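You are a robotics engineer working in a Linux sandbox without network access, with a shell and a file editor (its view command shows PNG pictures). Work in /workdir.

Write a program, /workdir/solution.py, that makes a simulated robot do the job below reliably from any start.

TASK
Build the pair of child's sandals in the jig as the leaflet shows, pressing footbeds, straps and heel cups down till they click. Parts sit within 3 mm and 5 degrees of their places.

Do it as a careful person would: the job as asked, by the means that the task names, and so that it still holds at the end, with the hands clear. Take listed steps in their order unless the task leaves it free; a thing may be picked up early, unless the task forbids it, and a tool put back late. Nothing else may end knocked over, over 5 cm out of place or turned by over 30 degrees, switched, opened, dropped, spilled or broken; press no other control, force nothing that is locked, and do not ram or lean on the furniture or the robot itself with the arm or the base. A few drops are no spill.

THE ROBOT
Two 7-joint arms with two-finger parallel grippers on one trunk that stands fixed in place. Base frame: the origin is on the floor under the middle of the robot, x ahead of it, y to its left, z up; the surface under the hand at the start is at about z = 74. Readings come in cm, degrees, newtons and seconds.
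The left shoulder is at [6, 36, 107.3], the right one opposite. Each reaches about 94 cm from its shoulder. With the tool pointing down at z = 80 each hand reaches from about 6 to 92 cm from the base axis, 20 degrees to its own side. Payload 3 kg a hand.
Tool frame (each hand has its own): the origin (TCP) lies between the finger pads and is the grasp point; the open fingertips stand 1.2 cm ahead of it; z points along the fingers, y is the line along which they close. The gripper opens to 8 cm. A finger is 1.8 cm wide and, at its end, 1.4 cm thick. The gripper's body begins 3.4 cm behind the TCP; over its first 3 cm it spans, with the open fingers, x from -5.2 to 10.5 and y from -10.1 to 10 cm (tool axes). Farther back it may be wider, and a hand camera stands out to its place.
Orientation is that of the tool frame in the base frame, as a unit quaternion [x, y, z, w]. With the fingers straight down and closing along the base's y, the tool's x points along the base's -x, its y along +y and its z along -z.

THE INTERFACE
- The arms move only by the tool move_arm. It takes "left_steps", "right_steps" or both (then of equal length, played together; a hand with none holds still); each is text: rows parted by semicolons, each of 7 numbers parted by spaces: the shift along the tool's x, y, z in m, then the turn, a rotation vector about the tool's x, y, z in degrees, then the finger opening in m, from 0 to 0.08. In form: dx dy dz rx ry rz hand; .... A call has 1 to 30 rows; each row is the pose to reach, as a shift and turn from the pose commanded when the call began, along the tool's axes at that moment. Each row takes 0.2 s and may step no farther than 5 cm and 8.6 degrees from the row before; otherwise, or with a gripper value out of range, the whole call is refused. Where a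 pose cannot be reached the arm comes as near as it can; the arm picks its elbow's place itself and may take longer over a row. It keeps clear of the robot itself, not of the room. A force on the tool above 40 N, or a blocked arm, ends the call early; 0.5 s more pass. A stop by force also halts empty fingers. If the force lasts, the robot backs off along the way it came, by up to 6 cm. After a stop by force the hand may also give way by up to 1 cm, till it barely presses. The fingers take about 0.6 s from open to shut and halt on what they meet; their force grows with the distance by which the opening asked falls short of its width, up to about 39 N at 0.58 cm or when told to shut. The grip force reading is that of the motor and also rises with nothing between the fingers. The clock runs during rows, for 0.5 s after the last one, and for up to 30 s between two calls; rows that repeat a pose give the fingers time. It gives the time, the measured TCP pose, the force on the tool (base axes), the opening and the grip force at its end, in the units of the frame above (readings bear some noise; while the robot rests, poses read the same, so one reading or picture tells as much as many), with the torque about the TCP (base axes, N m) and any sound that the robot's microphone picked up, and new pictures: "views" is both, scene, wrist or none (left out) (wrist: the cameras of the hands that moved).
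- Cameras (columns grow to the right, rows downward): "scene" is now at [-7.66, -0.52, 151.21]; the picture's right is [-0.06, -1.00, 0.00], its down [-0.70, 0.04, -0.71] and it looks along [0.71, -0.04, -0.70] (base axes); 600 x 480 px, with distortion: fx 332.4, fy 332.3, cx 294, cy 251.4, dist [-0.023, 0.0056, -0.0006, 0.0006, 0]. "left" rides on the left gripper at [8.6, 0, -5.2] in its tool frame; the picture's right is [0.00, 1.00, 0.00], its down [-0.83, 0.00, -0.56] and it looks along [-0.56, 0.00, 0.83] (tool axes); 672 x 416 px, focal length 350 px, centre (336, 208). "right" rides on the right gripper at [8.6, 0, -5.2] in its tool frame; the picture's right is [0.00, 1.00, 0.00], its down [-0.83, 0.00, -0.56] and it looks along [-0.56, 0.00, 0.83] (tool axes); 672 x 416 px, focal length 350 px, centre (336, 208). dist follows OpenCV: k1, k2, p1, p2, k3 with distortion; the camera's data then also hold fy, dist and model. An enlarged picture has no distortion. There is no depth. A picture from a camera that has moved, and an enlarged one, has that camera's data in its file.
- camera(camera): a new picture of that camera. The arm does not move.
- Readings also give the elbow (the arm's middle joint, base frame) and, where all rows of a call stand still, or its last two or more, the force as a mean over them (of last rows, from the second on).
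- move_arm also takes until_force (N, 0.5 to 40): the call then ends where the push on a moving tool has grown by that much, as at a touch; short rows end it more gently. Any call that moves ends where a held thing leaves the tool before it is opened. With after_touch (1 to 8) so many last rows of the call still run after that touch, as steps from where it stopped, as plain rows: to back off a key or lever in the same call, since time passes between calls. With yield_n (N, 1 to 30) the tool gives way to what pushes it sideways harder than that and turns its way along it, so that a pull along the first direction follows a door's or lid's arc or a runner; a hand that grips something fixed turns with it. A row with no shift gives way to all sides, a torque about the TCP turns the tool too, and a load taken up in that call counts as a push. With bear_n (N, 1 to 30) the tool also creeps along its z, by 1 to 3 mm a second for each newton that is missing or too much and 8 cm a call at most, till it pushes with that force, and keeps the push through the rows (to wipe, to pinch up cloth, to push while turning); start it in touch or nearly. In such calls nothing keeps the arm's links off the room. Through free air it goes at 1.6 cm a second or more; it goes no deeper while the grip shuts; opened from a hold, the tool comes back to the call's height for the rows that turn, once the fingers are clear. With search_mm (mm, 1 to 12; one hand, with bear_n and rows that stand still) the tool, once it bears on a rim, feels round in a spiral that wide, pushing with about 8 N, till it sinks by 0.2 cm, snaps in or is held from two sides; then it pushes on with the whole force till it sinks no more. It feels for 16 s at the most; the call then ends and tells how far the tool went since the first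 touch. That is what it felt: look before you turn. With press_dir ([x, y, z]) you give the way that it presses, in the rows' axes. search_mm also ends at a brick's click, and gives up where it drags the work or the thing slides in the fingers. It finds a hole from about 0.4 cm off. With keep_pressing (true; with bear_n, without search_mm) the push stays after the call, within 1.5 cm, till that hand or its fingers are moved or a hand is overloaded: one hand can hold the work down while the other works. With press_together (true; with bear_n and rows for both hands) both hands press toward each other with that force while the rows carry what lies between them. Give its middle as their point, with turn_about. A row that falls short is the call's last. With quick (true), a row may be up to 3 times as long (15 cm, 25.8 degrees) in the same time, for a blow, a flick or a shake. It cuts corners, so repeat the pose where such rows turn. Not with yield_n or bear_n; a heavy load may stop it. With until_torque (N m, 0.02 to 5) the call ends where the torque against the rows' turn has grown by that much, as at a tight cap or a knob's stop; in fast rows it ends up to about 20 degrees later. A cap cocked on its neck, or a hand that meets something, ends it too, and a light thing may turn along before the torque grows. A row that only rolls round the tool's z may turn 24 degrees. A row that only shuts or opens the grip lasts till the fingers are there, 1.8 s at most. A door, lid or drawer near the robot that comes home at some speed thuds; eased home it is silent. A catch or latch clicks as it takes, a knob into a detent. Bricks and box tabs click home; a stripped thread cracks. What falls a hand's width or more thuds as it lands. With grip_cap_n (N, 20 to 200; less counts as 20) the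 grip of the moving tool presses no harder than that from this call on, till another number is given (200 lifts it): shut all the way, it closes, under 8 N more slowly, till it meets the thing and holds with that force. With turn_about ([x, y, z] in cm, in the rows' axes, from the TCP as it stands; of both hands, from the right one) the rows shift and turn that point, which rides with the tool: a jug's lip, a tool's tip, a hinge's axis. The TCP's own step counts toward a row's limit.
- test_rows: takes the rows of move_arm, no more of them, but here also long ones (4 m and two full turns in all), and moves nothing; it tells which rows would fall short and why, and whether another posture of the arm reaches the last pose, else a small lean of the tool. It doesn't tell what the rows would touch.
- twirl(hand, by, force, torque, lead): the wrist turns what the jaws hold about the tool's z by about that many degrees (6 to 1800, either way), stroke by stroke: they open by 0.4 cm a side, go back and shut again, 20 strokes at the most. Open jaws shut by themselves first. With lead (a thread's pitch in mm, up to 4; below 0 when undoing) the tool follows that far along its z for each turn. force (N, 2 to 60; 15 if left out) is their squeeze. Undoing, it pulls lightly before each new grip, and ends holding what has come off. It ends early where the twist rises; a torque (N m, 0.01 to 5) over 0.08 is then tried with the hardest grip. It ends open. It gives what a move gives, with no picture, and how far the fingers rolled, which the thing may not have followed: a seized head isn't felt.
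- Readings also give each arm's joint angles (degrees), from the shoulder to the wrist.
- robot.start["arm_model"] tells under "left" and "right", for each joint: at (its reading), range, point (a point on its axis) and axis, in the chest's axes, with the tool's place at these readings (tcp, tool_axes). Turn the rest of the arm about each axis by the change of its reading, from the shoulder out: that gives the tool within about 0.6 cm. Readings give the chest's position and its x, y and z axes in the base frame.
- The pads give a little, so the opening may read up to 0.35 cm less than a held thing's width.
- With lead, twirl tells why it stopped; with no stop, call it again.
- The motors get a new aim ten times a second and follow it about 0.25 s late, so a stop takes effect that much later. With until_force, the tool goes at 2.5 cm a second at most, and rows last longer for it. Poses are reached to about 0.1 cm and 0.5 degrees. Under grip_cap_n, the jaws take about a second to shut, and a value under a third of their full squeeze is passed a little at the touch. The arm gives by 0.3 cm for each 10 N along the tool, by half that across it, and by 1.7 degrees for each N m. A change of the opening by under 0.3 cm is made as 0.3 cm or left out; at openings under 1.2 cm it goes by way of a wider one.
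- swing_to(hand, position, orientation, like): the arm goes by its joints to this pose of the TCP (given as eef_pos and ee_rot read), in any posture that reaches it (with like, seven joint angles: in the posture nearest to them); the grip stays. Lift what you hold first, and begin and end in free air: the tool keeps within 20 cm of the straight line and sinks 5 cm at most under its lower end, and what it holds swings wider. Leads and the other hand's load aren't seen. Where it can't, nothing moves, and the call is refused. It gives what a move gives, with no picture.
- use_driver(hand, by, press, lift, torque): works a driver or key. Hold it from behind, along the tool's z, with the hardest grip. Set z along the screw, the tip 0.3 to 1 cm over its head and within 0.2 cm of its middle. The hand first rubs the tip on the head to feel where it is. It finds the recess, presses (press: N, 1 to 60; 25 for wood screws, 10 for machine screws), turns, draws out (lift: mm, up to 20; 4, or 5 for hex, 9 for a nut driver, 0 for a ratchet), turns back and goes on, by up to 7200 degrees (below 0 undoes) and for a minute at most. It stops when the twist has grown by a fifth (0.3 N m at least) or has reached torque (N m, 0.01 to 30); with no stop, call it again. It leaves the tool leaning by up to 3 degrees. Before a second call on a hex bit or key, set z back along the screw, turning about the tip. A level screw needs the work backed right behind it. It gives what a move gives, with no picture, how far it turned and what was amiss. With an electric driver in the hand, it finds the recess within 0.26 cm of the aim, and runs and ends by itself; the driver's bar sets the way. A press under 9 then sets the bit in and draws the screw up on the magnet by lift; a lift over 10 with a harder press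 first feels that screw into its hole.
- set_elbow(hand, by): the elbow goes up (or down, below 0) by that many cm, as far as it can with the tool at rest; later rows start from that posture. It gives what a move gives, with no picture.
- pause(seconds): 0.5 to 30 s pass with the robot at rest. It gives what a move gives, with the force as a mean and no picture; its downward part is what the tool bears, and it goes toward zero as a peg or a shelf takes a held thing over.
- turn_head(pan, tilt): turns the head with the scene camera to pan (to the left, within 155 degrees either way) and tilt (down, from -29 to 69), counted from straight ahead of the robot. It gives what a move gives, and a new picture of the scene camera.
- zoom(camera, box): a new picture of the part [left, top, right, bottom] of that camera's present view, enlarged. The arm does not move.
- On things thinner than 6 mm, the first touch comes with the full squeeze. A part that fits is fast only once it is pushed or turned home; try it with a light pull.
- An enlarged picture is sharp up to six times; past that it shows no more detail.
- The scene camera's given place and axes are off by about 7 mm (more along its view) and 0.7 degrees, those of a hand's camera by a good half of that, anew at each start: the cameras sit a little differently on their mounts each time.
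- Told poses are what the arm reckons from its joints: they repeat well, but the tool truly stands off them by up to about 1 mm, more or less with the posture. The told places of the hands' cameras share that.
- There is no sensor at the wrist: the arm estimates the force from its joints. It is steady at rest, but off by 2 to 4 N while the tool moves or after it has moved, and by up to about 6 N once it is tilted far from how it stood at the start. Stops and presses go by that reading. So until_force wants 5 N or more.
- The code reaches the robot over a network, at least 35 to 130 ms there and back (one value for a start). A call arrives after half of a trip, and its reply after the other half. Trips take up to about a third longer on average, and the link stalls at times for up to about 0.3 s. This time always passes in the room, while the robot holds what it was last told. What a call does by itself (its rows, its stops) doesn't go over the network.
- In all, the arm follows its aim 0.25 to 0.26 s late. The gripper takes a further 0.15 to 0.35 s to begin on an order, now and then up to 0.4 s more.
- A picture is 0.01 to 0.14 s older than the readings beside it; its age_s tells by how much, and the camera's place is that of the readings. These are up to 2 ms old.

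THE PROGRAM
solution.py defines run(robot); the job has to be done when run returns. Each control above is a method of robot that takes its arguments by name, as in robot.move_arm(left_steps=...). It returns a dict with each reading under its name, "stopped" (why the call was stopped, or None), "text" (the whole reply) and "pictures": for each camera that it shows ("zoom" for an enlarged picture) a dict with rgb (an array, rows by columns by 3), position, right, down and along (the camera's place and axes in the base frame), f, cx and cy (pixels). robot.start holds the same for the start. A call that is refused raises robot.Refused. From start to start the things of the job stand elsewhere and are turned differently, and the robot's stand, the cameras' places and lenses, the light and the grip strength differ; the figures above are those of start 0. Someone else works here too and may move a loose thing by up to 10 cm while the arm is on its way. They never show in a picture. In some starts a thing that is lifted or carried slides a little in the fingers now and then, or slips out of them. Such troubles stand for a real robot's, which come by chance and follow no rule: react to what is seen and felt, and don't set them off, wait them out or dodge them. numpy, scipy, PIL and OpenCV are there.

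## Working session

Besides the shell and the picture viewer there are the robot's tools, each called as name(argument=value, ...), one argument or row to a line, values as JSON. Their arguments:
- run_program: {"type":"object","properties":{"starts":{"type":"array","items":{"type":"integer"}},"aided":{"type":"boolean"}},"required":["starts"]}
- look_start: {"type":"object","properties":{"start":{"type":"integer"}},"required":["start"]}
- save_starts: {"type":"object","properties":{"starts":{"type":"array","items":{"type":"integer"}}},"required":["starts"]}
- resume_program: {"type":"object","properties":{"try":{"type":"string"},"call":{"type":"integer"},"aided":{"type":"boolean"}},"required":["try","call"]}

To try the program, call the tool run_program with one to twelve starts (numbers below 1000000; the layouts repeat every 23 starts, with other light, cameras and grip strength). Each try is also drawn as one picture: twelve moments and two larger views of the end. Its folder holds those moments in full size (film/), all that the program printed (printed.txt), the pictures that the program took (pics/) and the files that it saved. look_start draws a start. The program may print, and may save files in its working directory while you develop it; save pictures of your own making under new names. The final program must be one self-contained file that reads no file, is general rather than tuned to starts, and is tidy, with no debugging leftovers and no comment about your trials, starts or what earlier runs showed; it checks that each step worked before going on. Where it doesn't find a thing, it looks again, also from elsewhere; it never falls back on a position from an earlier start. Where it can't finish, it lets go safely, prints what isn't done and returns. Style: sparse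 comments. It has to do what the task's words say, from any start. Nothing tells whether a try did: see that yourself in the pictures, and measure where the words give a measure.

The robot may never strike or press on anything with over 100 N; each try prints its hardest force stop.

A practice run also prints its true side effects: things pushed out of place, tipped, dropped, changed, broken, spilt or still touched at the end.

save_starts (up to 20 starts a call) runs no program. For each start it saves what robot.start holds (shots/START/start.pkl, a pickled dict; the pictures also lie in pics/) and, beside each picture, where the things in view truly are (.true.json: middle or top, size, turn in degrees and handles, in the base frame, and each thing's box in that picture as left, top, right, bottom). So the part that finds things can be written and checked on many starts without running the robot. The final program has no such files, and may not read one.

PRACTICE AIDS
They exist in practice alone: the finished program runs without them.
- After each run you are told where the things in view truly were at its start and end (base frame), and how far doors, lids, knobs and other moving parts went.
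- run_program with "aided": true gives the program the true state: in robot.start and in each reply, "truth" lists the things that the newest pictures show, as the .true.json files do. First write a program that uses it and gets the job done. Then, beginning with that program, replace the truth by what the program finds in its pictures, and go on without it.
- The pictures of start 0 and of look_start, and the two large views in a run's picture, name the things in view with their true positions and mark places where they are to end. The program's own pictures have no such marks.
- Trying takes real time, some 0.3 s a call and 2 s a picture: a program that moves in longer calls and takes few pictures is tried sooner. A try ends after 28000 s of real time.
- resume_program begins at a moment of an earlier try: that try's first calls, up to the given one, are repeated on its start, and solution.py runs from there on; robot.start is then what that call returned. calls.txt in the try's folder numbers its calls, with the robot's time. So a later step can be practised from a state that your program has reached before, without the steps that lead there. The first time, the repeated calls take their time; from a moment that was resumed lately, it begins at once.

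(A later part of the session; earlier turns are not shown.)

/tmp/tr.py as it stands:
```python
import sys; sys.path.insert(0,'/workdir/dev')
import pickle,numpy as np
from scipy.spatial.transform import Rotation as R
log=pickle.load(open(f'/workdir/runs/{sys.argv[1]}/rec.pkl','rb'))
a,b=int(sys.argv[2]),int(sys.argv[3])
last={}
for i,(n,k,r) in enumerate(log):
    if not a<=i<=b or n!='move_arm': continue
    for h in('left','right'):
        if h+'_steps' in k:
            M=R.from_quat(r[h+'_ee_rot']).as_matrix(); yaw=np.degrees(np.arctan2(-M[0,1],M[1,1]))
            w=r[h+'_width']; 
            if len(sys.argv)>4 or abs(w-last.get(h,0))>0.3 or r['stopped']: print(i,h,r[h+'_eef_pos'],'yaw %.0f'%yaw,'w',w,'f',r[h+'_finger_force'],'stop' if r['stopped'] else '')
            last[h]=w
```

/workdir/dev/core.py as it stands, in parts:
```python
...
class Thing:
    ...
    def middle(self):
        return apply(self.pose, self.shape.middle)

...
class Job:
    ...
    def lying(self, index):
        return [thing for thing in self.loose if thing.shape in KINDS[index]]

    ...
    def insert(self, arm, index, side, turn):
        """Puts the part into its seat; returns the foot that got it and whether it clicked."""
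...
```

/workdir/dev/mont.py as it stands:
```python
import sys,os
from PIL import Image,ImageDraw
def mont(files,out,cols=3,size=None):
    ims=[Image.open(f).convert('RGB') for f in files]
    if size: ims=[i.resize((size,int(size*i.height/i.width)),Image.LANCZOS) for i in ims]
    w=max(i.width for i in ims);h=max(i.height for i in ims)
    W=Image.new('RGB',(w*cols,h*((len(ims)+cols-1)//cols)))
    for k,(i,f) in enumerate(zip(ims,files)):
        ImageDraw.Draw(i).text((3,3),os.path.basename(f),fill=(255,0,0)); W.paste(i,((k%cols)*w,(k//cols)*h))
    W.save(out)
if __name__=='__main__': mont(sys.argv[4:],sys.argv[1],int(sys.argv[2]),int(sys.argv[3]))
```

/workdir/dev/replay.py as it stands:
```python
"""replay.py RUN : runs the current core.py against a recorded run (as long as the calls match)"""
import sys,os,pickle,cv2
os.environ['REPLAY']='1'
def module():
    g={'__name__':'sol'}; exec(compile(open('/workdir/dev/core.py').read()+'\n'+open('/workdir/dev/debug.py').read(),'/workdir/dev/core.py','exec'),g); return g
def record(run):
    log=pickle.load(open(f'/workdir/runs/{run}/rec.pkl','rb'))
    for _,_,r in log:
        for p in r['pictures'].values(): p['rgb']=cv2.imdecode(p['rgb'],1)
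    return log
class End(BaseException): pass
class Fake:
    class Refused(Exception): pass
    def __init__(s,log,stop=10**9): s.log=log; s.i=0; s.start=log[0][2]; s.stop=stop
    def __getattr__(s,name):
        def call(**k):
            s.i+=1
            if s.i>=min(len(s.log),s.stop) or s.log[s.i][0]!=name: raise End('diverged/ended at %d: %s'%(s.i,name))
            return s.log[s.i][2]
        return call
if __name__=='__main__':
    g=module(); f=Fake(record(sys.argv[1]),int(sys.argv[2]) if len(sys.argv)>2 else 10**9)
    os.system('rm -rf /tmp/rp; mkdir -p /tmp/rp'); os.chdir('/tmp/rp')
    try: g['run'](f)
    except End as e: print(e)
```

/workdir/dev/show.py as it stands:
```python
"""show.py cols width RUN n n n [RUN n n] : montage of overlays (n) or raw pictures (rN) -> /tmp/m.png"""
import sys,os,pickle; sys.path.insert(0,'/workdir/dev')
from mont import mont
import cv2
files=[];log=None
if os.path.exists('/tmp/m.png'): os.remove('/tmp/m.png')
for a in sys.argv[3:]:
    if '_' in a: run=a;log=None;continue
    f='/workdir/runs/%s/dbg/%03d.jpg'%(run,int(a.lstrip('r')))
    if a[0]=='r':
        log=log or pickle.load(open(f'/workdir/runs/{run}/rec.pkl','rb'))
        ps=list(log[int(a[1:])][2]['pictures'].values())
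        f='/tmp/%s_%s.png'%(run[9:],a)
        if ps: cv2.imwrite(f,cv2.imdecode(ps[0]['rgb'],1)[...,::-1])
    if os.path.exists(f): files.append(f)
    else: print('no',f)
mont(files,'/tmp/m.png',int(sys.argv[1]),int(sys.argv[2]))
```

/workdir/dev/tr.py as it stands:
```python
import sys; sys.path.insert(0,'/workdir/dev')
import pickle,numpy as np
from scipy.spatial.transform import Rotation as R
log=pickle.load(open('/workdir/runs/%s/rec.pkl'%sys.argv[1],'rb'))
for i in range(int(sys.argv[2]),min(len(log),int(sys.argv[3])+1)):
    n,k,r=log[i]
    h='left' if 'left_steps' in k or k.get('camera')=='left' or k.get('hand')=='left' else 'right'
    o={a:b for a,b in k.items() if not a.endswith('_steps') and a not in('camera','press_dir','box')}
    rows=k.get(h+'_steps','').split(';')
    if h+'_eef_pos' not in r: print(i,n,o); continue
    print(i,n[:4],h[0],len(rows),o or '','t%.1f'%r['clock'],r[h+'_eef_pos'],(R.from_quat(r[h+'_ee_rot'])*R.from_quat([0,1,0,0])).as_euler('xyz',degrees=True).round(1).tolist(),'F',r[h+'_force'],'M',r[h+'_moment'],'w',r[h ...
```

View /tmp/m.png

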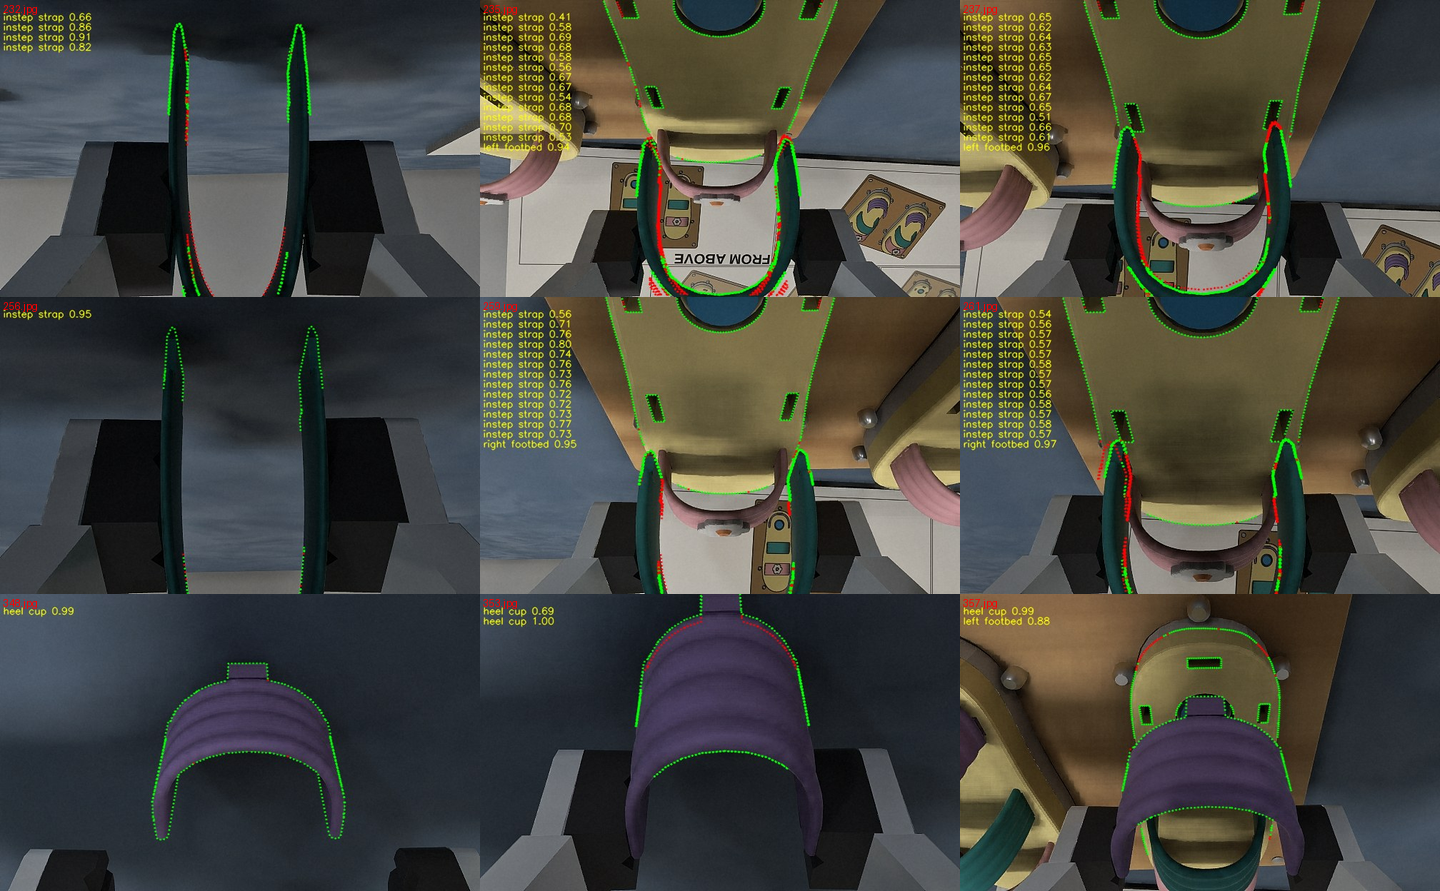

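```bash
cd /workdir && for r in runs/014_start*; do echo $r; grep -E "^PLAN|gripped|SLID|  in |SEARCHED|TROUBLE|SWAP" $r/log.txt | cut -c1-110 | awk '/^PLAN/{printf "\n"}{printf "%s |",$0}' | sed 's/, / /g'; echo; done
```

```text
runs/014_start0

PLAN left outsole 1 0.76 True left [-1.5 1.42 0.0 180.0] 7.23 40 |  gripped [-0.06 0.02 0.03 0.06 0.02 -0.81] 0.93 3.92 -0.01 |  in [0.02 -0.0 0.05 -0.08 -0.17 -0.0] [0.4 0.8 1.2] |
PLAN right outsole -1 1.08 True right [-1.47 1.49 -5.0 180.0] 7.23 60 |  gripped [-0.14 -0.02 0.02 0.03 0.07 0.16] 0.94 3.92 -0.0 |  in [-0.0 -0.05 0.03 -0.06 -0.21 -0.05] [0.6 1.3 2.6] |
PLAN heel pad 1 0.03 True left [0.0 1.82 0.0 -0.0] 3.4 81 |  gripped [0.05 0.05 -0.0 -0.08 -0.17 -0.29] 0.84 1.78 0.03 |  in [0.02 -0.0 -0.19 -0.31 0.05 -0.16] [0.1 0.6 2.3] |
PLAN heel pad -1 0.33 True left [0.03 1.89 5.0 -0.0] 3.4 101 |  gripped [-0.0 0.04 -0.02 -0.12 0.07 0.15] 0.94 1.78 0.04 |  in [0.04 -0.02 -0.19 0.1 -0.12 -0.12] [0.0 -0.1 1.5] |
PLAN left footbed 1 0.8 True right [-1.5 1.45 0.0 180.0] 7.23 120 |  gripped [-0.06 0.02 0.01 -0.18 0.07 -0.08] 0.97 4.9 -0.02 |  in [-0.03 -0.03 0.15 -0.11 0.09 0.3] [-0.1 1.8 3.1] |
PLAN right footbed -1 0.72 True right [-1.5 1.45 0.0 180.0] 7.23 143 |  gripped [-0.08 -0.06 0.03 0.02 -0.05 -0.06] 0.96 4.9 -0.01 |SLID right footbed [-0.41 0.02 0.02 0.12 0.62 -0.13] 0.34 0.96 154 |  in [0.07 0.01 0.11 -0.0 0.1 -0.01] [-0.6 2.1 1.5] |
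PLAN toe strap 1 7.06 True left [-0.4 2.79 10.0 180.0] 6.53 163 |  gripped [0.02 0.01 -0.05 -1.35 0.16 -0.25] 0.92 3.31 0.01 |SWAP toe strap |TROUBLE the toe strap has to change hands 177 |
PLAN toe strap 1 1.84 True left [0.05 2.44 10.0 -0.0] 6.62 185 |  gripped [-0.03 0.02 0.02 -0.02 -0.35 0.37] 0.99 3.38 0.0 |  in [0.03 -0.08 0.88 -0.04 0.23 0.04] [-1.4 0.5 0.4] |
PLAN toe strap -1 0.76 True right [0.0 2.3 0.0 -0.0] 6.62 212 |TROUBLE the toe strap is not where it was 217 |
PLAN toe strap -1 21.46 True left [-0.52 2.6 -35.0 -0.0] 6.62 217 |  gripped [0.13 0.04 -0.01 -0.01 -0.03 0.22] 0.99 3.4 0.0 |TROUBLE the left hand was stopped: stopped in row 13 (left hand): the held thing left the tool; the commanded  |
PLAN toe strap -1 11.5 True left [0.48 2.57 -25.0 180.0] 6.62 234 |  gripped [0.01 0.06 0.03 0.35 0.0 -0.1] 0.98 3.38 0.01 |  in [0.07 -0.04 0.19 0.25 -0.27 0.25] [0.2 0.0 2.1] |
PLAN instep strap 1 5.37 True right [0.0 2.8 0.0 180.0] 6.13 255 |  gripped [0.05 0.0 0.11 0.31 0.37 1.16] 0.99 2.1 0.01 |SLID instep strap [0.95 -0.02 -0.4 0.11 -6.95 -1.6] 0.18 0.84 268 |  in [0.06 0.0 1.72 -0.0 -0.17 -0.01] [0.3 0.3 1.5] |  SEARCHED [0.02 0.01 1.71 0.01 -0.17 0.22] [-2.6 -2.7 10.2] |TROUBLE the instep strap would not go in 274 |
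PLAN instep strap -1 0.82 True right [0.0 2.35 0.0 -0.0] 6.13 282 |  gripped [0.06 -0.02 0.1 0.13 0.32 0.15] 0.99 2.11 0.01 |  in [0.05 0.01 0.89 -0.1 -0.21 0.01] [0.9 1.2 2.6] |  SEARCHED [-0.05 -0.03 0.21 0.02 -0.32 0.82] [0.9 0.9 2.4] |
PLAN instep strap 1 0.85 True left [0.0 2.35 0.0 -0.0] 6.13 306 |  gripped [-0.01 0.06 0.0 0.11 -0.2 -0.03] 0.99 2.11 0.01 |  in [0.05 -0.03 0.18 0.01 -0.15 0.2] [-1.2 2.3 1.6] |
PLAN heel cup 1 0.54 True right [0.1 2.5 0.0 180.0] 5.88 329 |  gripped [0.14 0.01 0.04 0.04 -0.06 -2.55] 0.99 2.98 -0.02 |  in [0.05 -0.01 0.16 -0.13 0.04 -0.12] [0.8 0.5 2.1] |
PLAN heel cup -1 3.65 True right [0.02 2.69 15.0 180.0] 5.88 351 |  gripped [0.16 -0.01 0.02 0.22 -0.16 -0.01] 0.99 2.95 -0.01 |  in [0.01 0.07 0.21 -0.15 -0.05 -0.11] [0.1 1.3 1.6] |
runs/014_start1

PLAN left outsole 1 1.12 True left [-1.53 1.49 5.0 180.0] 7.23 39 |  gripped [-0.06 0.04 0.04 -0.29 0.04 -0.2] 0.96 3.82 -0.0 |  in [-0.01 -0.02 0.03 0.03 -0.24 0.26] [-1.4 1.3 1.4] |
PLAN right outsole -1 1.12 True right [-1.53 1.49 5.0 180.0] 7.23 59 |  gripped [0.01 -0.02 0.09 0.0 0.08 -0.05] 0.93 3.82 -0.0 |  in [0.06 0.1 0.06 0.2 -0.36 0.06] [1.1 -0.2 0.7] |
PLAN heel pad 1 0.03 True left [0.0 1.82 0.0 -0.0] 3.4 80 |  gripped [0.04 0.05 -0.04 0.11 0.09 -0.26] 0.88 1.76 0.04 |  in [0.02 -0.04 -0.21 -0.15 -0.15 -0.32] [1.0 0.3 2.9] |
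PLAN heel pad -1 1.39 True left [0.05 1.96 10.0 -0.0] 3.4 100 |  gripped [-0.03 0.0 0.01 0.28 -0.13 0.19] 0.85 1.72 0.07 |  in [-0.01 -0.02 -0.05 -0.01 0.2 -0.04] [0.6 -0.6 2.8] |
PLAN left footbed 1 0.78 True right [-1.5 1.45 0.0 180.0] 7.23 119 |  gripped [0.01 0.01 -0.0 -0.04 0.0 -0.1] 0.97 4.91 -0.01 |  in [0.09 -0.0 0.17 0.04 -0.34 -0.1] [-0.9 1.1 0.6] |
PLAN right footbed -1 0.63 True right [-1.5 1.45 0.0 180.0] 7.23 141 |  gripped [0.04 -0.05 -0.03 0.06 0.03 0.11] 0.94 4.95 -0.02 |  in [0.07 0.07 0.16 -0.0 -0.16 -0.27] [1.0 1.8 2.0] |
PLAN toe strap -1 1.87 False left [0.05 2.44 10.0 -0.0] 6.62 163 |  gripped [0.02 0.05 0.0 0.23 -0.04 0.22] 0.9 3.39 0.01 |
PLAN toe strap 1 3.86 True left [0.08 2.49 15.0 0.0] 6.62 179 |  gripped [-0.03 0.06 -0.05 0.43 -0.07 -0.13] 0.89 3.39 0.01 |  in [0.03 -0.06 0.18 0.03 0.12 -0.18] [0.9 0.6 0.5] |
PLAN toe strap -1 0.78 True right [0.0 2.3 0.0 -0.0] 6.62 200 |  gripped [-0.01 0.02 -0.01 0.17 -0.1 -0.12] 0.99 3.39 0.01 |  in [0.04 0.0 0.16 0.15 0.3 -0.06] [0.0 1.3 1.9] |
PLAN instep strap 1 15.36 True right [0.5 3.09 30.0 0.0] 6.13 224 |  gripped [0.07 0.03 0.08 -0.32 0.24 0.27] 0.66 2.07 0.02 |SLID instep strap [0.61 -0.01 0.08 0.45 -12.09 -1.52] 0.41 0.7 235 |  in [-0.03 0.0 1.02 -0.26 -0.28 0.07] [-0.8 1.2 -0.5] |  SEARCHED [-0.62 0.04 0.69 0.39 -0.18 1.1] [1.5 2.2 6.2] |TROUBLE the instep strap would not go in 241 |
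PLAN instep strap -1 5.83 True right [-0.1 2.59 20.0 180.0] 6.13 248 |  gripped [-0.02 0.01 -0.06 0.39 -0.23 -0.0] 0.95 2.15 -0.0 |SLID instep strap [0.52 -0.0 -0.37 -0.24 -4.08 0.03] 0.56 0.8 259 |  in [0.1 0.03 1.24 0.04 -0.08 -0.09] [0.4 0.6 0.0] |  SEARCHED [0.06 0.06 1.11 -0.26 -0.2 0.45] [0.5 -5.0 6.5] |TROUBLE the instep strap would not go in 265 |
PLAN instep strap 1 0.8 True right [0.0 2.35 0.0 -0.0] 6.13 273 |  gripped [0.01 0.03 -0.0 0.27 -0.26 0.12] 0.98 2.15 0.0 |  in [0.03 0.08 0.19 -0.11 -0.11 0.04] [-0.3 1.5 0.7] |
PLAN instep strap -1 0.81 True right [0.0 2.35 0.0 -0.0] 6.13 295 |  gripped [-0.02 0.04 0.0 0.22 0.3 -0.28] 1.0 2.15 0.0 |  in [0.03 -0.03 0.66 -0.08 -0.21 0.1] [0.0 0.5 -0.2] |  SEARCHED [-0.01 -0.08 0.17 0.15 -0.32 0.1] [-1.7 0.7 1.5] |
PLAN heel cup 1 0.86 True right [0.1 2.5 0.0 180.0] 5.88 319 |  gripped [0.63 -0.02 -0.02 0.14 2.65 -1.33] 0.99 3.0 -0.02 |SWAP heel cup |  in [0.04 0.03 0.19 -0.19 0.08 -0.18] [-0.9 -0.6 -0.3] |
PLAN heel cup 1 0.74 True right [0.1 2.5 0.0 180.0] 5.88 344 |  gripped [0.77 0.03 0.32 0.55 2.72 -0.28] 1.0 2.96 -0.01 |  in [0.05 0.02 0.16 -0.03 -0.04 0.17] [0.6 -0.3 1.0] |
runs/014_start12

PLAN left outsole 1 0.85 True left [-1.5 1.42 0.0 180.0] 7.23 40 |  gripped [-0.07 0.03 0.08 0.23 -0.07 -0.31] 0.92 3.99 -0.0 |  in [0.06 -0.03 0.0 0.14 -0.23 0.17] [-0.9 -2.1 -0.9] |
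PLAN right outsole -1 2.12 True right [-1.55 1.56 10.0 180.0] 7.23 60 |  gripped [-0.72 0.0 0.23 0.11 0.26 -2.18] 0.93 3.89 0.01 |  in [0.04 0.07 -0.0 0.05 -0.25 0.08] [0.4 -1.2 -0.1] |
PLAN heel pad 1 0.0 True left [0.0 1.82 0.0 180.0] 3.4 81 |  gripped [0.02 0.0 -0.05 -0.25 -0.05 0.28] 0.92 1.78 0.04 |  in [0.05 0.0 -0.13 0.12 -0.24 0.25] [-0.7 -1.1 1.0] |
PLAN heel pad -1 0.5 True left [-0.03 1.89 5.0 180.0] 3.4 101 |  gripped [0.02 -0.01 -0.0 -0.11 -0.17 0.21] 0.65 1.78 0.04 |  in [0.02 -0.04 -0.06 -0.03 0.11 -0.22] [-0.5 -1.0 1.4] |
PLAN left footbed 1 1.83 True right [-1.55 1.59 10.0 180.0] 7.23 120 |  gripped [-0.04 0.04 0.0 -0.24 0.08 -0.01] 0.96 4.92 -0.02 |  in [0.01 0.0 0.11 -0.28 0.1 -0.13] [0.0 -1.2 0.7] |
PLAN right footbed -1 0.7 True right [-1.5 1.45 0.0 180.0] 7.23 142 |  gripped [-0.04 0.0 -0.0 0.3 0.24 0.11] 0.94 4.92 -0.02 |  in [0.07 0.07 0.12 0.02 0.1 -0.22] [-0.5 -0.7 0.2] |
PLAN toe strap -1 8.95 True left [-0.13 2.57 25.0 180.0] 6.62 163 |  gripped [-0.02 0.02 -0.03 -0.02 0.18 -0.05] 0.95 3.5 0.0 |  in [-0.03 -0.03 0.57 0.05 -0.15 0.04] [-0.3 -1.2 0.5] |  SEARCHED [-0.07 -0.02 0.1 0.14 0.1 0.17] [-0.9 -0.5 2.2] |
PLAN toe strap 1 1.44 True left [0.03 2.37 5.0 -0.0] 6.62 186 |  gripped [0.01 0.0 -0.13 0.28 0.09 0.02] 0.99 3.5 0.0 |  in [0.02 -0.01 0.14 0.26 -0.06 0.09] [-0.9 -0.5 1.0] |
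PLAN instep strap 1 1.92 True right [0.05 2.49 10.0 -0.0] 6.13 206 |  gripped [-0.01 0.02 -0.01 0.39 -0.24 0.01] 0.96 2.15 0.0 |SLID instep strap [0.17 -0.0 -0.02 0.04 -10.51 -0.38] 0.48 0.7 219 |  in [-0.03 0.07 0.32 -0.09 0.09 -0.02] [-0.5 -0.8 -0.3] |
PLAN instep strap -1 17.21 True right [-0.45 3.04 20.0 180.0] 6.13 229 |  gripped [-0.01 0.01 -0.01 -0.15 -0.07 -0.0] 0.99 2.15 0.01 |  in [-0.03 0.04 0.62 0.08 0.01 -0.04] [0.1 -0.9 -0.5] |  SEARCHED [-0.18 0.03 0.15 -0.14 -0.56 0.39] [-0.3 -2.2 7.0] |
PLAN heel cup 1 0.82 True right [0.07 2.57 5.0 180.0] 5.88 250 |  gripped [0.16 0.02 0.08 0.13 0.4 -0.77] 0.99 3.07 -0.02 |SWAP heel cup |  in [0.03 0.05 0.63 0.22 -0.04 -0.25] [-0.4 -0.4 -0.7] |  SEARCHED [-0.07 -0.06 0.17 0.88 -0.88 -0.56] [0.9 0.6 0.9] |
PLAN heel cup 1 0.71 True right [0.1 2.5 0.0 180.0] 5.88 276 |  gripped [0.54 0.05 -0.01 -0.29 0.03 1.95] 0.99 3.1 -0.02 |  in [0.0 0.03 0.16 -0.24 0.18 0.1] [0.9 -0.6 0.1] |
```

```bash
cd /workdir && python3 dev/show.py 2 760 014_start1 r288 288 014_start0 r268 268 014_start12 r219 219
```

```text
(no output)
```

View /tmp/m.png

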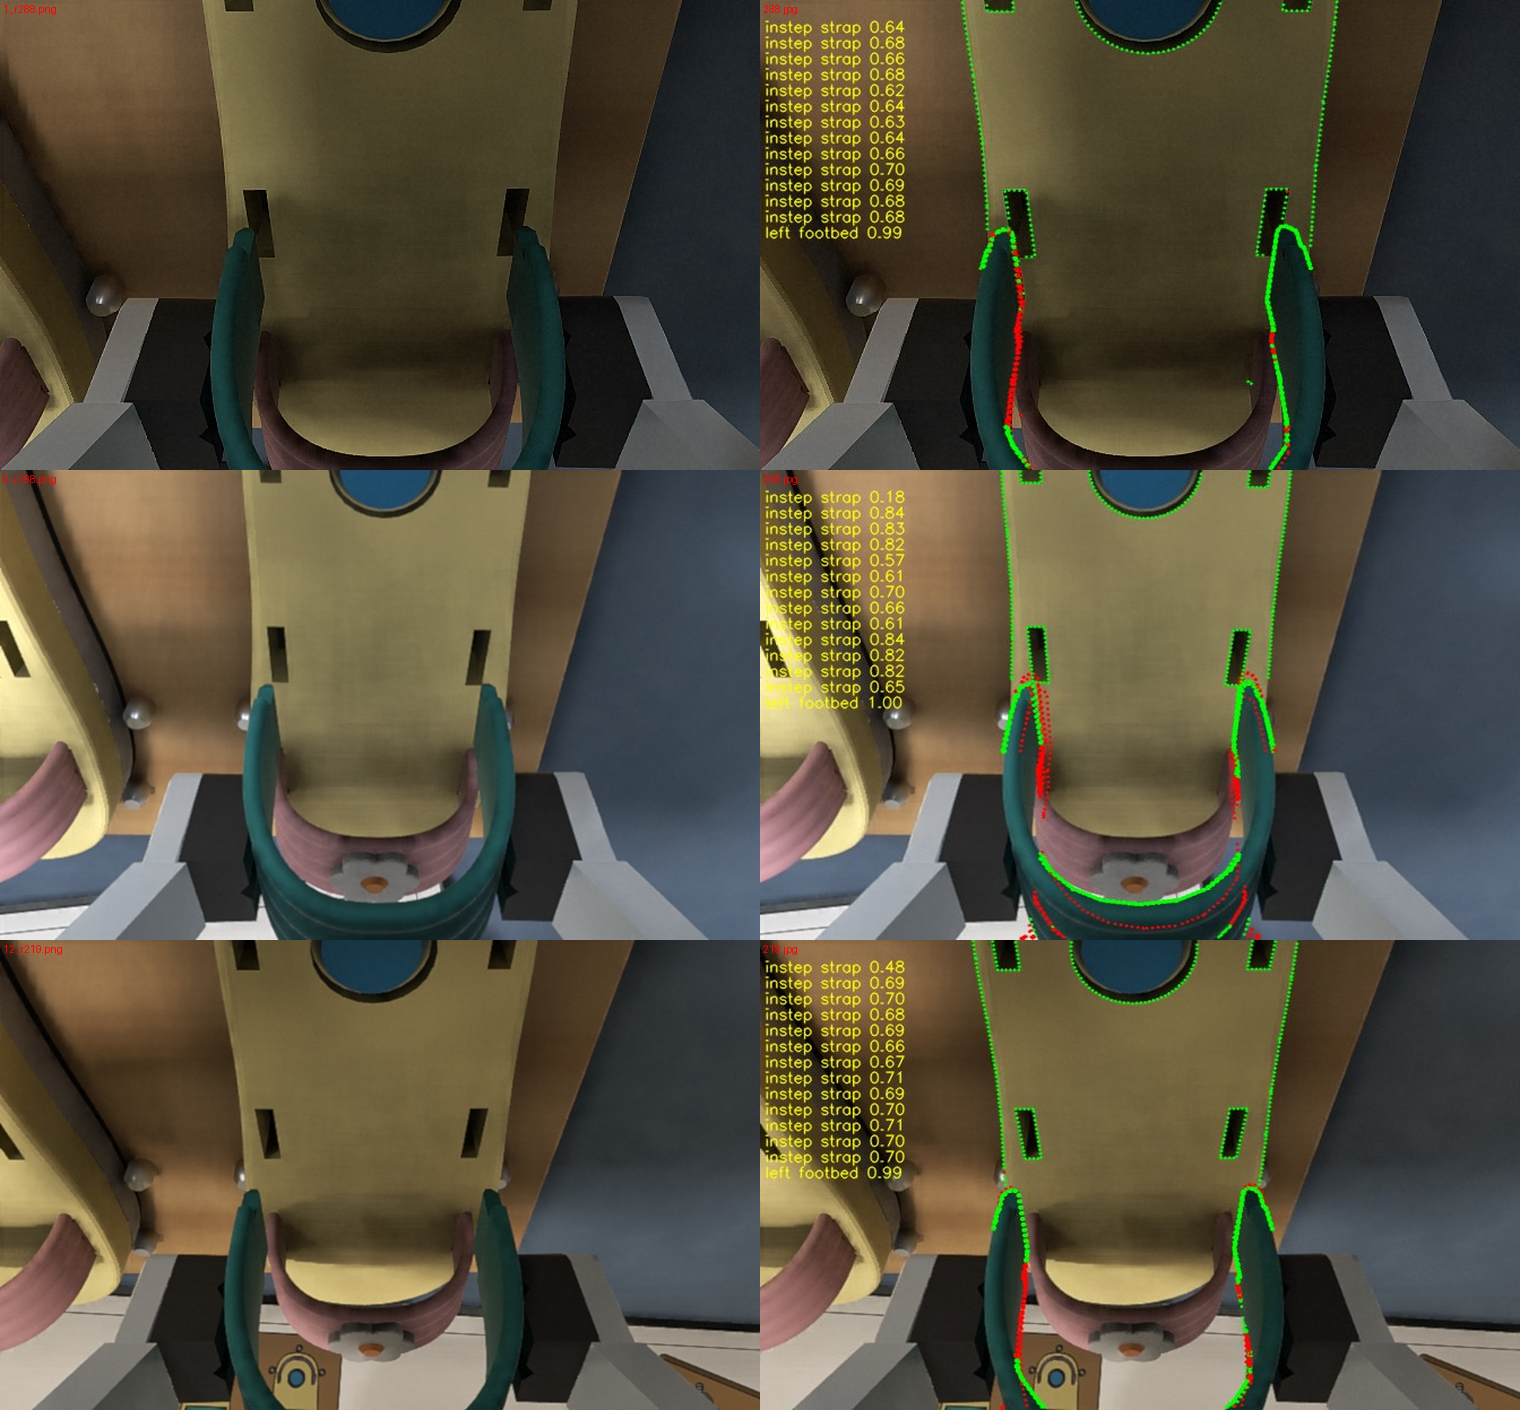

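```bash
cd /workdir && sed -n '/PLAN toe/,/PLAN instep/p' runs/014_start0/log.txt | grep -v "base " | cut -c1-150; python3 dev/tr.py 014_start0 172 178 | cut -c1-170
```

```text
PLAN toe strap 1 7.06 True left [-0.4, 2.79, 10.0, 180.0] 6.53 163
pick toe strap left [78.91, 9.49, 74.0, -0.01, 0.1, 146.06] 0.86
  gripped [0.02, 0.01, -0.05, -1.35, 0.16, -0.25] 0.92 3.31 0.01
  grip [-0.01, -0.07, -0.0, -1.16, -0.24, 0.46] 0.9 11.87 3.31 -0.0
  grip [0.01, -0.03, 0.02, -1.43, -0.15, -0.06] 0.81 10.31 3.31 -0.01
SWAP toe strap
TROUBLE the toe strap has to change hands 177
     [182] stopped in row 11 (left hand): force
PLAN toe strap 1 1.84 True left [0.05, 2.44, 10.0, -0.0] 6.62 185
pick toe strap left [56.02, -11.93, 74.04, -0.11, 0.1, 0.9] 0.92
  gripped [-0.03, 0.02, 0.02, -0.02, -0.35, 0.37] 0.99 3.38 0.0
  grip [-0.0, -0.02, 0.02, 0.15, 0.11, -0.02] 0.93 10.89 3.38 -0.0
  grip [-0.01, 0.01, -0.02, 0.09, 0.11, -0.02] 0.86 9.41 3.38 0.0
     [203] stopped in row 8 (left hand): force
  in [0.03, -0.08, 0.88, -0.04, 0.23, 0.04] [-1.4, 0.5, 0.4]
sits toe strap 1 [-0.02, 0.01, 0.13, -0.03, 0.45, -0.02] 0.87
     [210] stopped in row 12 (left hand): force
PRESS toe strap [-0.13, -0.01, -0.23, 0.1, -0.21, 0.12]
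     [211] heard: snap | stopped in row 12 (left hand): force
  pressed 18 [0.09, -0.02, 0.12] [-1.3, 0.5, 2.0]
PLAN toe strap -1 0.76 True right [0.0, 2.3, 0.0, -0.0] 6.62 212
TROUBLE the toe strap is not where it was 217
PLAN toe strap -1 21.46 True left [-0.52, 2.6, -35.0, -0.0] 6.62 217
pick toe strap left [91.48, 23.97, 74.01, -0.01, 0.08, 27.47] 0.91
  gripped [0.13, 0.04, -0.01, -0.01, -0.03, 0.22] 0.99 3.4 0.0
     [230] stopped in row 13 (left hand): the held thing left the tool; the commanded pose is now the measured one
TROUBLE the left hand was stopped: stopped in row 13 (left hand): the held thing left the tool; the commanded pose is now the measured one 230
PLAN toe strap -1 11.5 True left [0.48, 2.57, -25.0, 180.0] 6.62 234
pick toe strap left [77.21, 25.99, 74.0, -0.0, 0.14, 48.62] 0.94
  gripped [0.01, 0.06, 0.03, 0.35, 0.0, -0.1] 0.98 3.38 0.01
  grip [-0.02, 0.02, 0.02, -0.12, 1.06, -0.01] 0.97 11.12 5.08 0.01
  grip [-0.0, -0.03, 0.02, 0.15, 0.09, 0.31] 0.93 11.01 5.14 0.0
     [251] stopped in row 13 (left hand): force
  in [0.07, -0.04, 0.19, 0.25, -0.27, 0.25] [0.2, 0.0, 2.1]
     [252] heard: snap | stopped in row 12 (left hand): force
  pressed 18 [0.04, -0.04, 0.07] [0.2, 1.2, 3.5]
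sits toe strap -1 [-0.02, 0.01, 0.04, 0.03, 0.14, -0.01] 0.93
PLAN instep strap 1 5.37 True right [0.0, 2.8, 0.0, 180.0] 6.13 255
172 zoom {}
173 move l 4  t281.0 [78.57, 9.67, 79.28] [-0.3, -10.0, -34.0] F [-1.2, 1.1, 0.6] M [0.06, -0.2, 0.1] w 3.31 37.1  
174 move l 12  t284.0 [76.95, 1.32, 81.74] [-1.2, -10.2, 1.0] F [-0.1, 0.0, 1.0] M [0.08, 0.12, -0.03] w 3.31 37.2  
175 zoom {}
176 move l 3  t285.4 [76.96, 1.34, 80.6] [-2.6, -10.1, 1.2] F [0.4, 0.0, 0.5] M [0.04, 0.09, 0.04] w 3.31 37.3  
177 zoom {}
178 move l 3  t287.1 [76.95, 1.37, 82.59] [-2.6, -10.1, 1.2] F [0.1, 0.2, 0.4] M [0.06, 0.1, -0.02] w 3.31 37.3  
```

```bash
cd /workdir && head -24 runs/014_start0/log.txt | cut -c1-150; python3 dev/show.py 2 672 014_start0 32 37 40 168 187 217; ls runs/014_start0/dbg | tr '\n' ' '
```

```text
jig [73.84, -3.97, 74.6, -0.23, 0.68, 1.45] 0.97
leaflet 763.0 [91.0, -16.17, 74.0, 0.0, 0.0, 13.45] [100.38, -13.92, 74.0]
calibrated right 6 [-0.09, -0.29, -0.23, -0.54, 0.08, 0.22, 73.76, -3.96, 74.81, 1.35] 0.75
calibrated left 6 [-0.0, 0.05, 0.44, -0.25, -0.05, 0.11, 73.77, -4.05, 74.79, 1.17] 0.74
leaflet 740.0 [91.44, -16.45, 74.0, 0.0, 0.0, 14.17] [100.8, -14.09, 74.0]
   . right outsole [61.91, 10.59, 74.99] 15.44 1.0
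   . left outsole [64.87, 23.19, 74.99] -8.4 0.98
   . heel pad [75.36, 32.67, 74.8] 2.29 0.93
   . heel pad [76.61, 25.64, 74.8] -2.71 0.79
   . right footbed [66.48, -29.66, 74.6] 2.44 0.93
   . left footbed [65.05, -20.59, 74.6] 4.03 0.91
   . toe strap [91.17, 23.93, 75.78] 26.83 0.83
   . toe strap [78.75, 9.44, 75.78] 144.32 0.61
   . instep strap [82.46, -33.6, 76.38] 12.9 0.82
   . instep strap [80.49, -20.23, 76.38] 20.77 0.81
   . heel cup [86.2, -43.05, 75.7] 6.15 0.9
   . heel cup [59.76, -42.33, 75.7] 35.63 0.92
PLAN left outsole 1 0.76 True left [-1.5, 1.42, 0.0, 180.0] 7.23 40
pick left outsole left [64.96, 23.17, 74.03, -0.01, 0.02, -8.57] 0.94
  gripped [-0.06, 0.02, 0.03, 0.06, 0.02, -0.81] 0.93 3.92 -0.01
  grip [0.02, -0.0, -0.04, -0.3, 0.1, 0.03] 0.78 18.1 3.92 -0.0
  base jig [0.03, 0.01, -0.01, 0.04, 0.18, 0.07] 0.87
  grip [0.0, 0.02, -0.02, -0.02, 0.05, 0.01] 0.81 18.8 3.92 -0.0
  base jig [0.02, -0.01, 0.01, 0.02, 0.16, -0.0] 0.98
no /workdir/runs/014_start0/dbg/187.jpg
no /workdir/runs/014_start0/dbg/217.jpg
003.jpg 005.jpg 007.jpg 009.jpg 011.jpg 013.jpg 015.jpg 018.jpg 020.jpg 022.jpg 024.jpg 026.jpg 028.jpg 032.jpg 037.jpg 040.jpg 043.jpg 045.jpg 049.jpg 052.jpg 054.jpg 060.jpg 064.jpg 066.jpg 070.jpg 073.jpg 075.jpg 081.jpg 084.jpg 086.jpg 090.jpg 093.jpg 095.jpg 101.jpg 103.jpg 105.jpg 109.jpg 112.jpg 114.jpg 120.jpg 124.jpg 126.jpg 130.jpg 133.jpg 135.jpg 143.jpg 145.jpg 147.jpg 151.jpg 154.jpg 156.jpg 163.jpg 166.jpg 168.jpg 172.jpg 175.jpg 177.jpg 188.jpg 190.jpg 194.jpg 198.jpg 200.jpg 206.jpg 222.jpg 224.jpg 228.jpg 234.jpg 237.jpg 239.jpg 243.jpg 246.jpg 248.jpg 255.jpg 259.jpg 261.jpg 265.jpg 268.jpg 270.jpg 286.jpg 288.jpg 292.jpg 295.jpg 297.jpg 306.jpg 310.jpg 312.jpg 316.jpg 319.jpg 321.jpg 329.jpg 332.jpg 334.jpg 338.jpg 341.jpg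 343.jpg 351.jpg 353.jpg 355.jpg 359.jpg 363.jpg 365.jpg 372.jpg 
```

View /tmp/m.png

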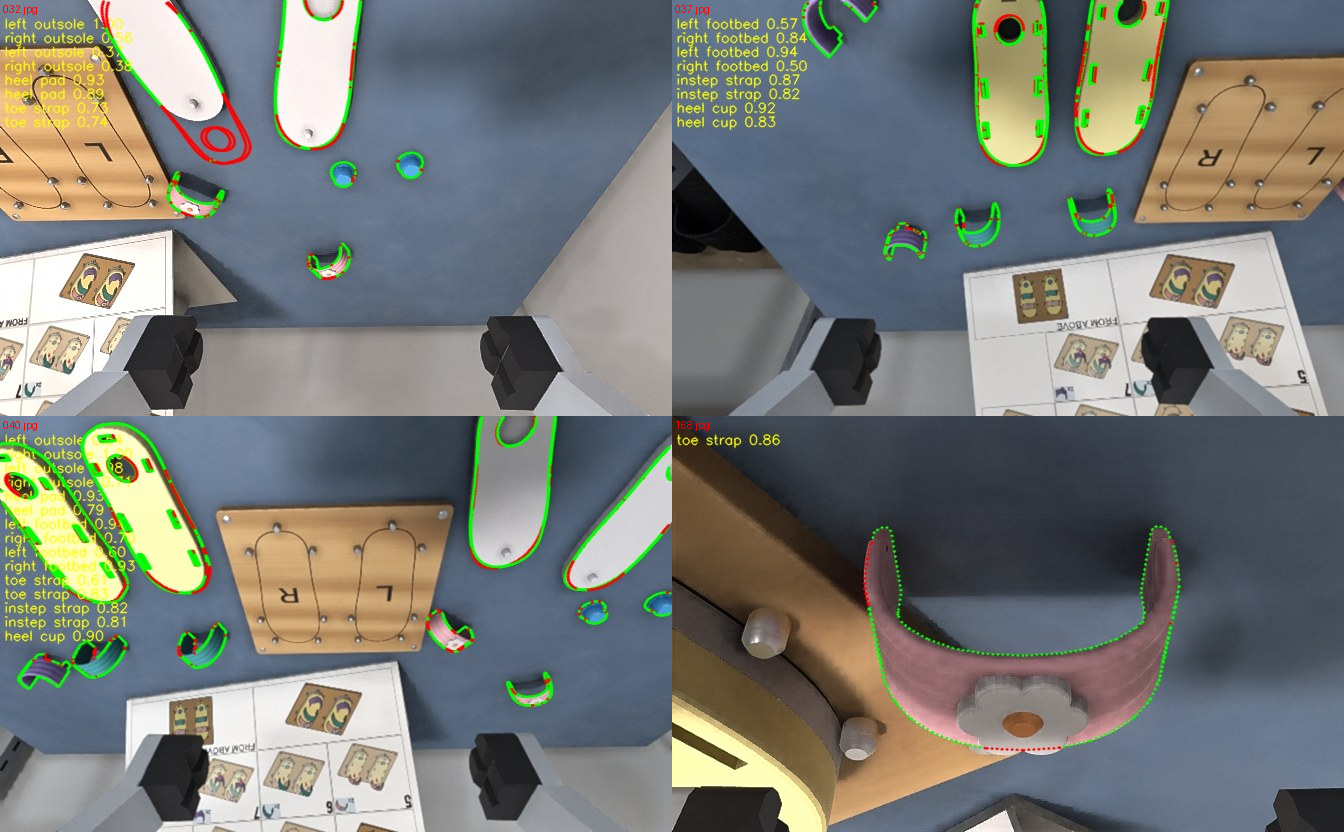

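```bash
cd /workdir && cat > /tmp/rp1.py <<'E'
import sys,os; sys.path.insert(0,'/workdir/dev'); os.environ['OVER']='0'
import replay,numpy as np
g=replay.module(); f=replay.Fake(replay.record('014_start0'),236); os.chdir('/tmp/rp')
g['dbg']=lambda *a:print(*a[:3]) if a[0] in('PLAN','TROUBLE') else None
o=g['Job'].observe
def ob(s,shot):
    r=o(s,shot); print(g['_n'][0],[(t.middle.round(1).tolist(),round(t.quality,2)) for t in s.lying(3)]); return r
g['Job'].observe=ob
try: g['run'](f)
except replay.End as e: print(e)
E
python3 /tmp/rp1.py
```

```text
40 [([91.3, 23.9, 75.8], np.float64(0.74)), ([78.9, 9.3, 75.8], np.float64(0.73))]
40 [([91.3, 23.9, 75.8], np.float64(0.74)), ([78.9, 9.3, 75.8], np.float64(0.73))]
40 [([91.2, 23.9, 75.8], np.float64(0.83)), ([78.7, 9.4, 75.8], np.float64(0.61))]
PLAN left outsole 1
43 [([91.2, 23.9, 75.8], np.float64(0.83)), ([78.7, 9.4, 75.8], np.float64(0.61))]
PLAN right outsole -1
64 [([49.6, 20.7, 75.8], np.float64(0.58)), ([91.2, 23.9, 75.8], np.float64(0.83)), ([78.7, 9.4, 75.8], np.float64(0.61))]
PLAN heel pad 1
84 [([91.6, 24.0, 75.8], np.float64(0.87)), ([78.9, 9.5, 75.8], np.float64(0.56)), ([49.6, 20.7, 75.8], np.float64(0.58))]
PLAN heel pad -1
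103 [([91.3, 24.2, 75.8], np.float64(0.61)), ([78.9, 9.5, 75.8], np.float64(0.56)), ([49.6, 20.7, 75.8], np.float64(0.58))]
PLAN left footbed 1
124 [([91.3, 24.2, 75.8], np.float64(0.61)), ([78.9, 9.5, 75.8], np.float64(0.56)), ([49.6, 20.7, 75.8], np.float64(0.58))]
PLAN right footbed -1
145 [([91.3, 24.2, 75.8], np.float64(0.61)), ([78.9, 9.5, 75.8], np.float64(0.56)), ([49.6, 20.7, 75.8], np.float64(0.58))]
PLAN toe strap 1
166 [([78.9, 9.5, 75.8], np.float64(0.8)), ([91.3, 24.2, 75.8], np.float64(0.61)), ([49.6, 20.7, 75.8], np.float64(0.58))]
TROUBLE the toe strap has to change hands 177
PLAN toe strap 1
188 [([56.0, -11.9, 75.8], np.float64(0.81)), ([91.3, 24.2, 75.8], np.float64(0.61)), ([49.6, 20.7, 75.8], np.float64(0.58))]
PLAN toe strap -1
217 [([91.3, 24.2, 75.8], np.float64(0.61))]
TROUBLE the toe strap is not where it was 217
PLAN toe strap -1
222 [([91.5, 24.0, 75.8], np.float64(0.92))]
TROUBLE the left hand was stopped: stopped in row 13 (left hand): the held thing left the tool; the commanded pose is now the measured one 230
234 [([77.2, 26.0, 75.8], np.float64(0.82))]
PLAN toe strap -1
cpu 23 calls 235
diverged/ended at 236: move_arm
```

```bash
cd /workdir && python3 dev/show.py 1 672 014_start0 64
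```

```text
(no output)
```

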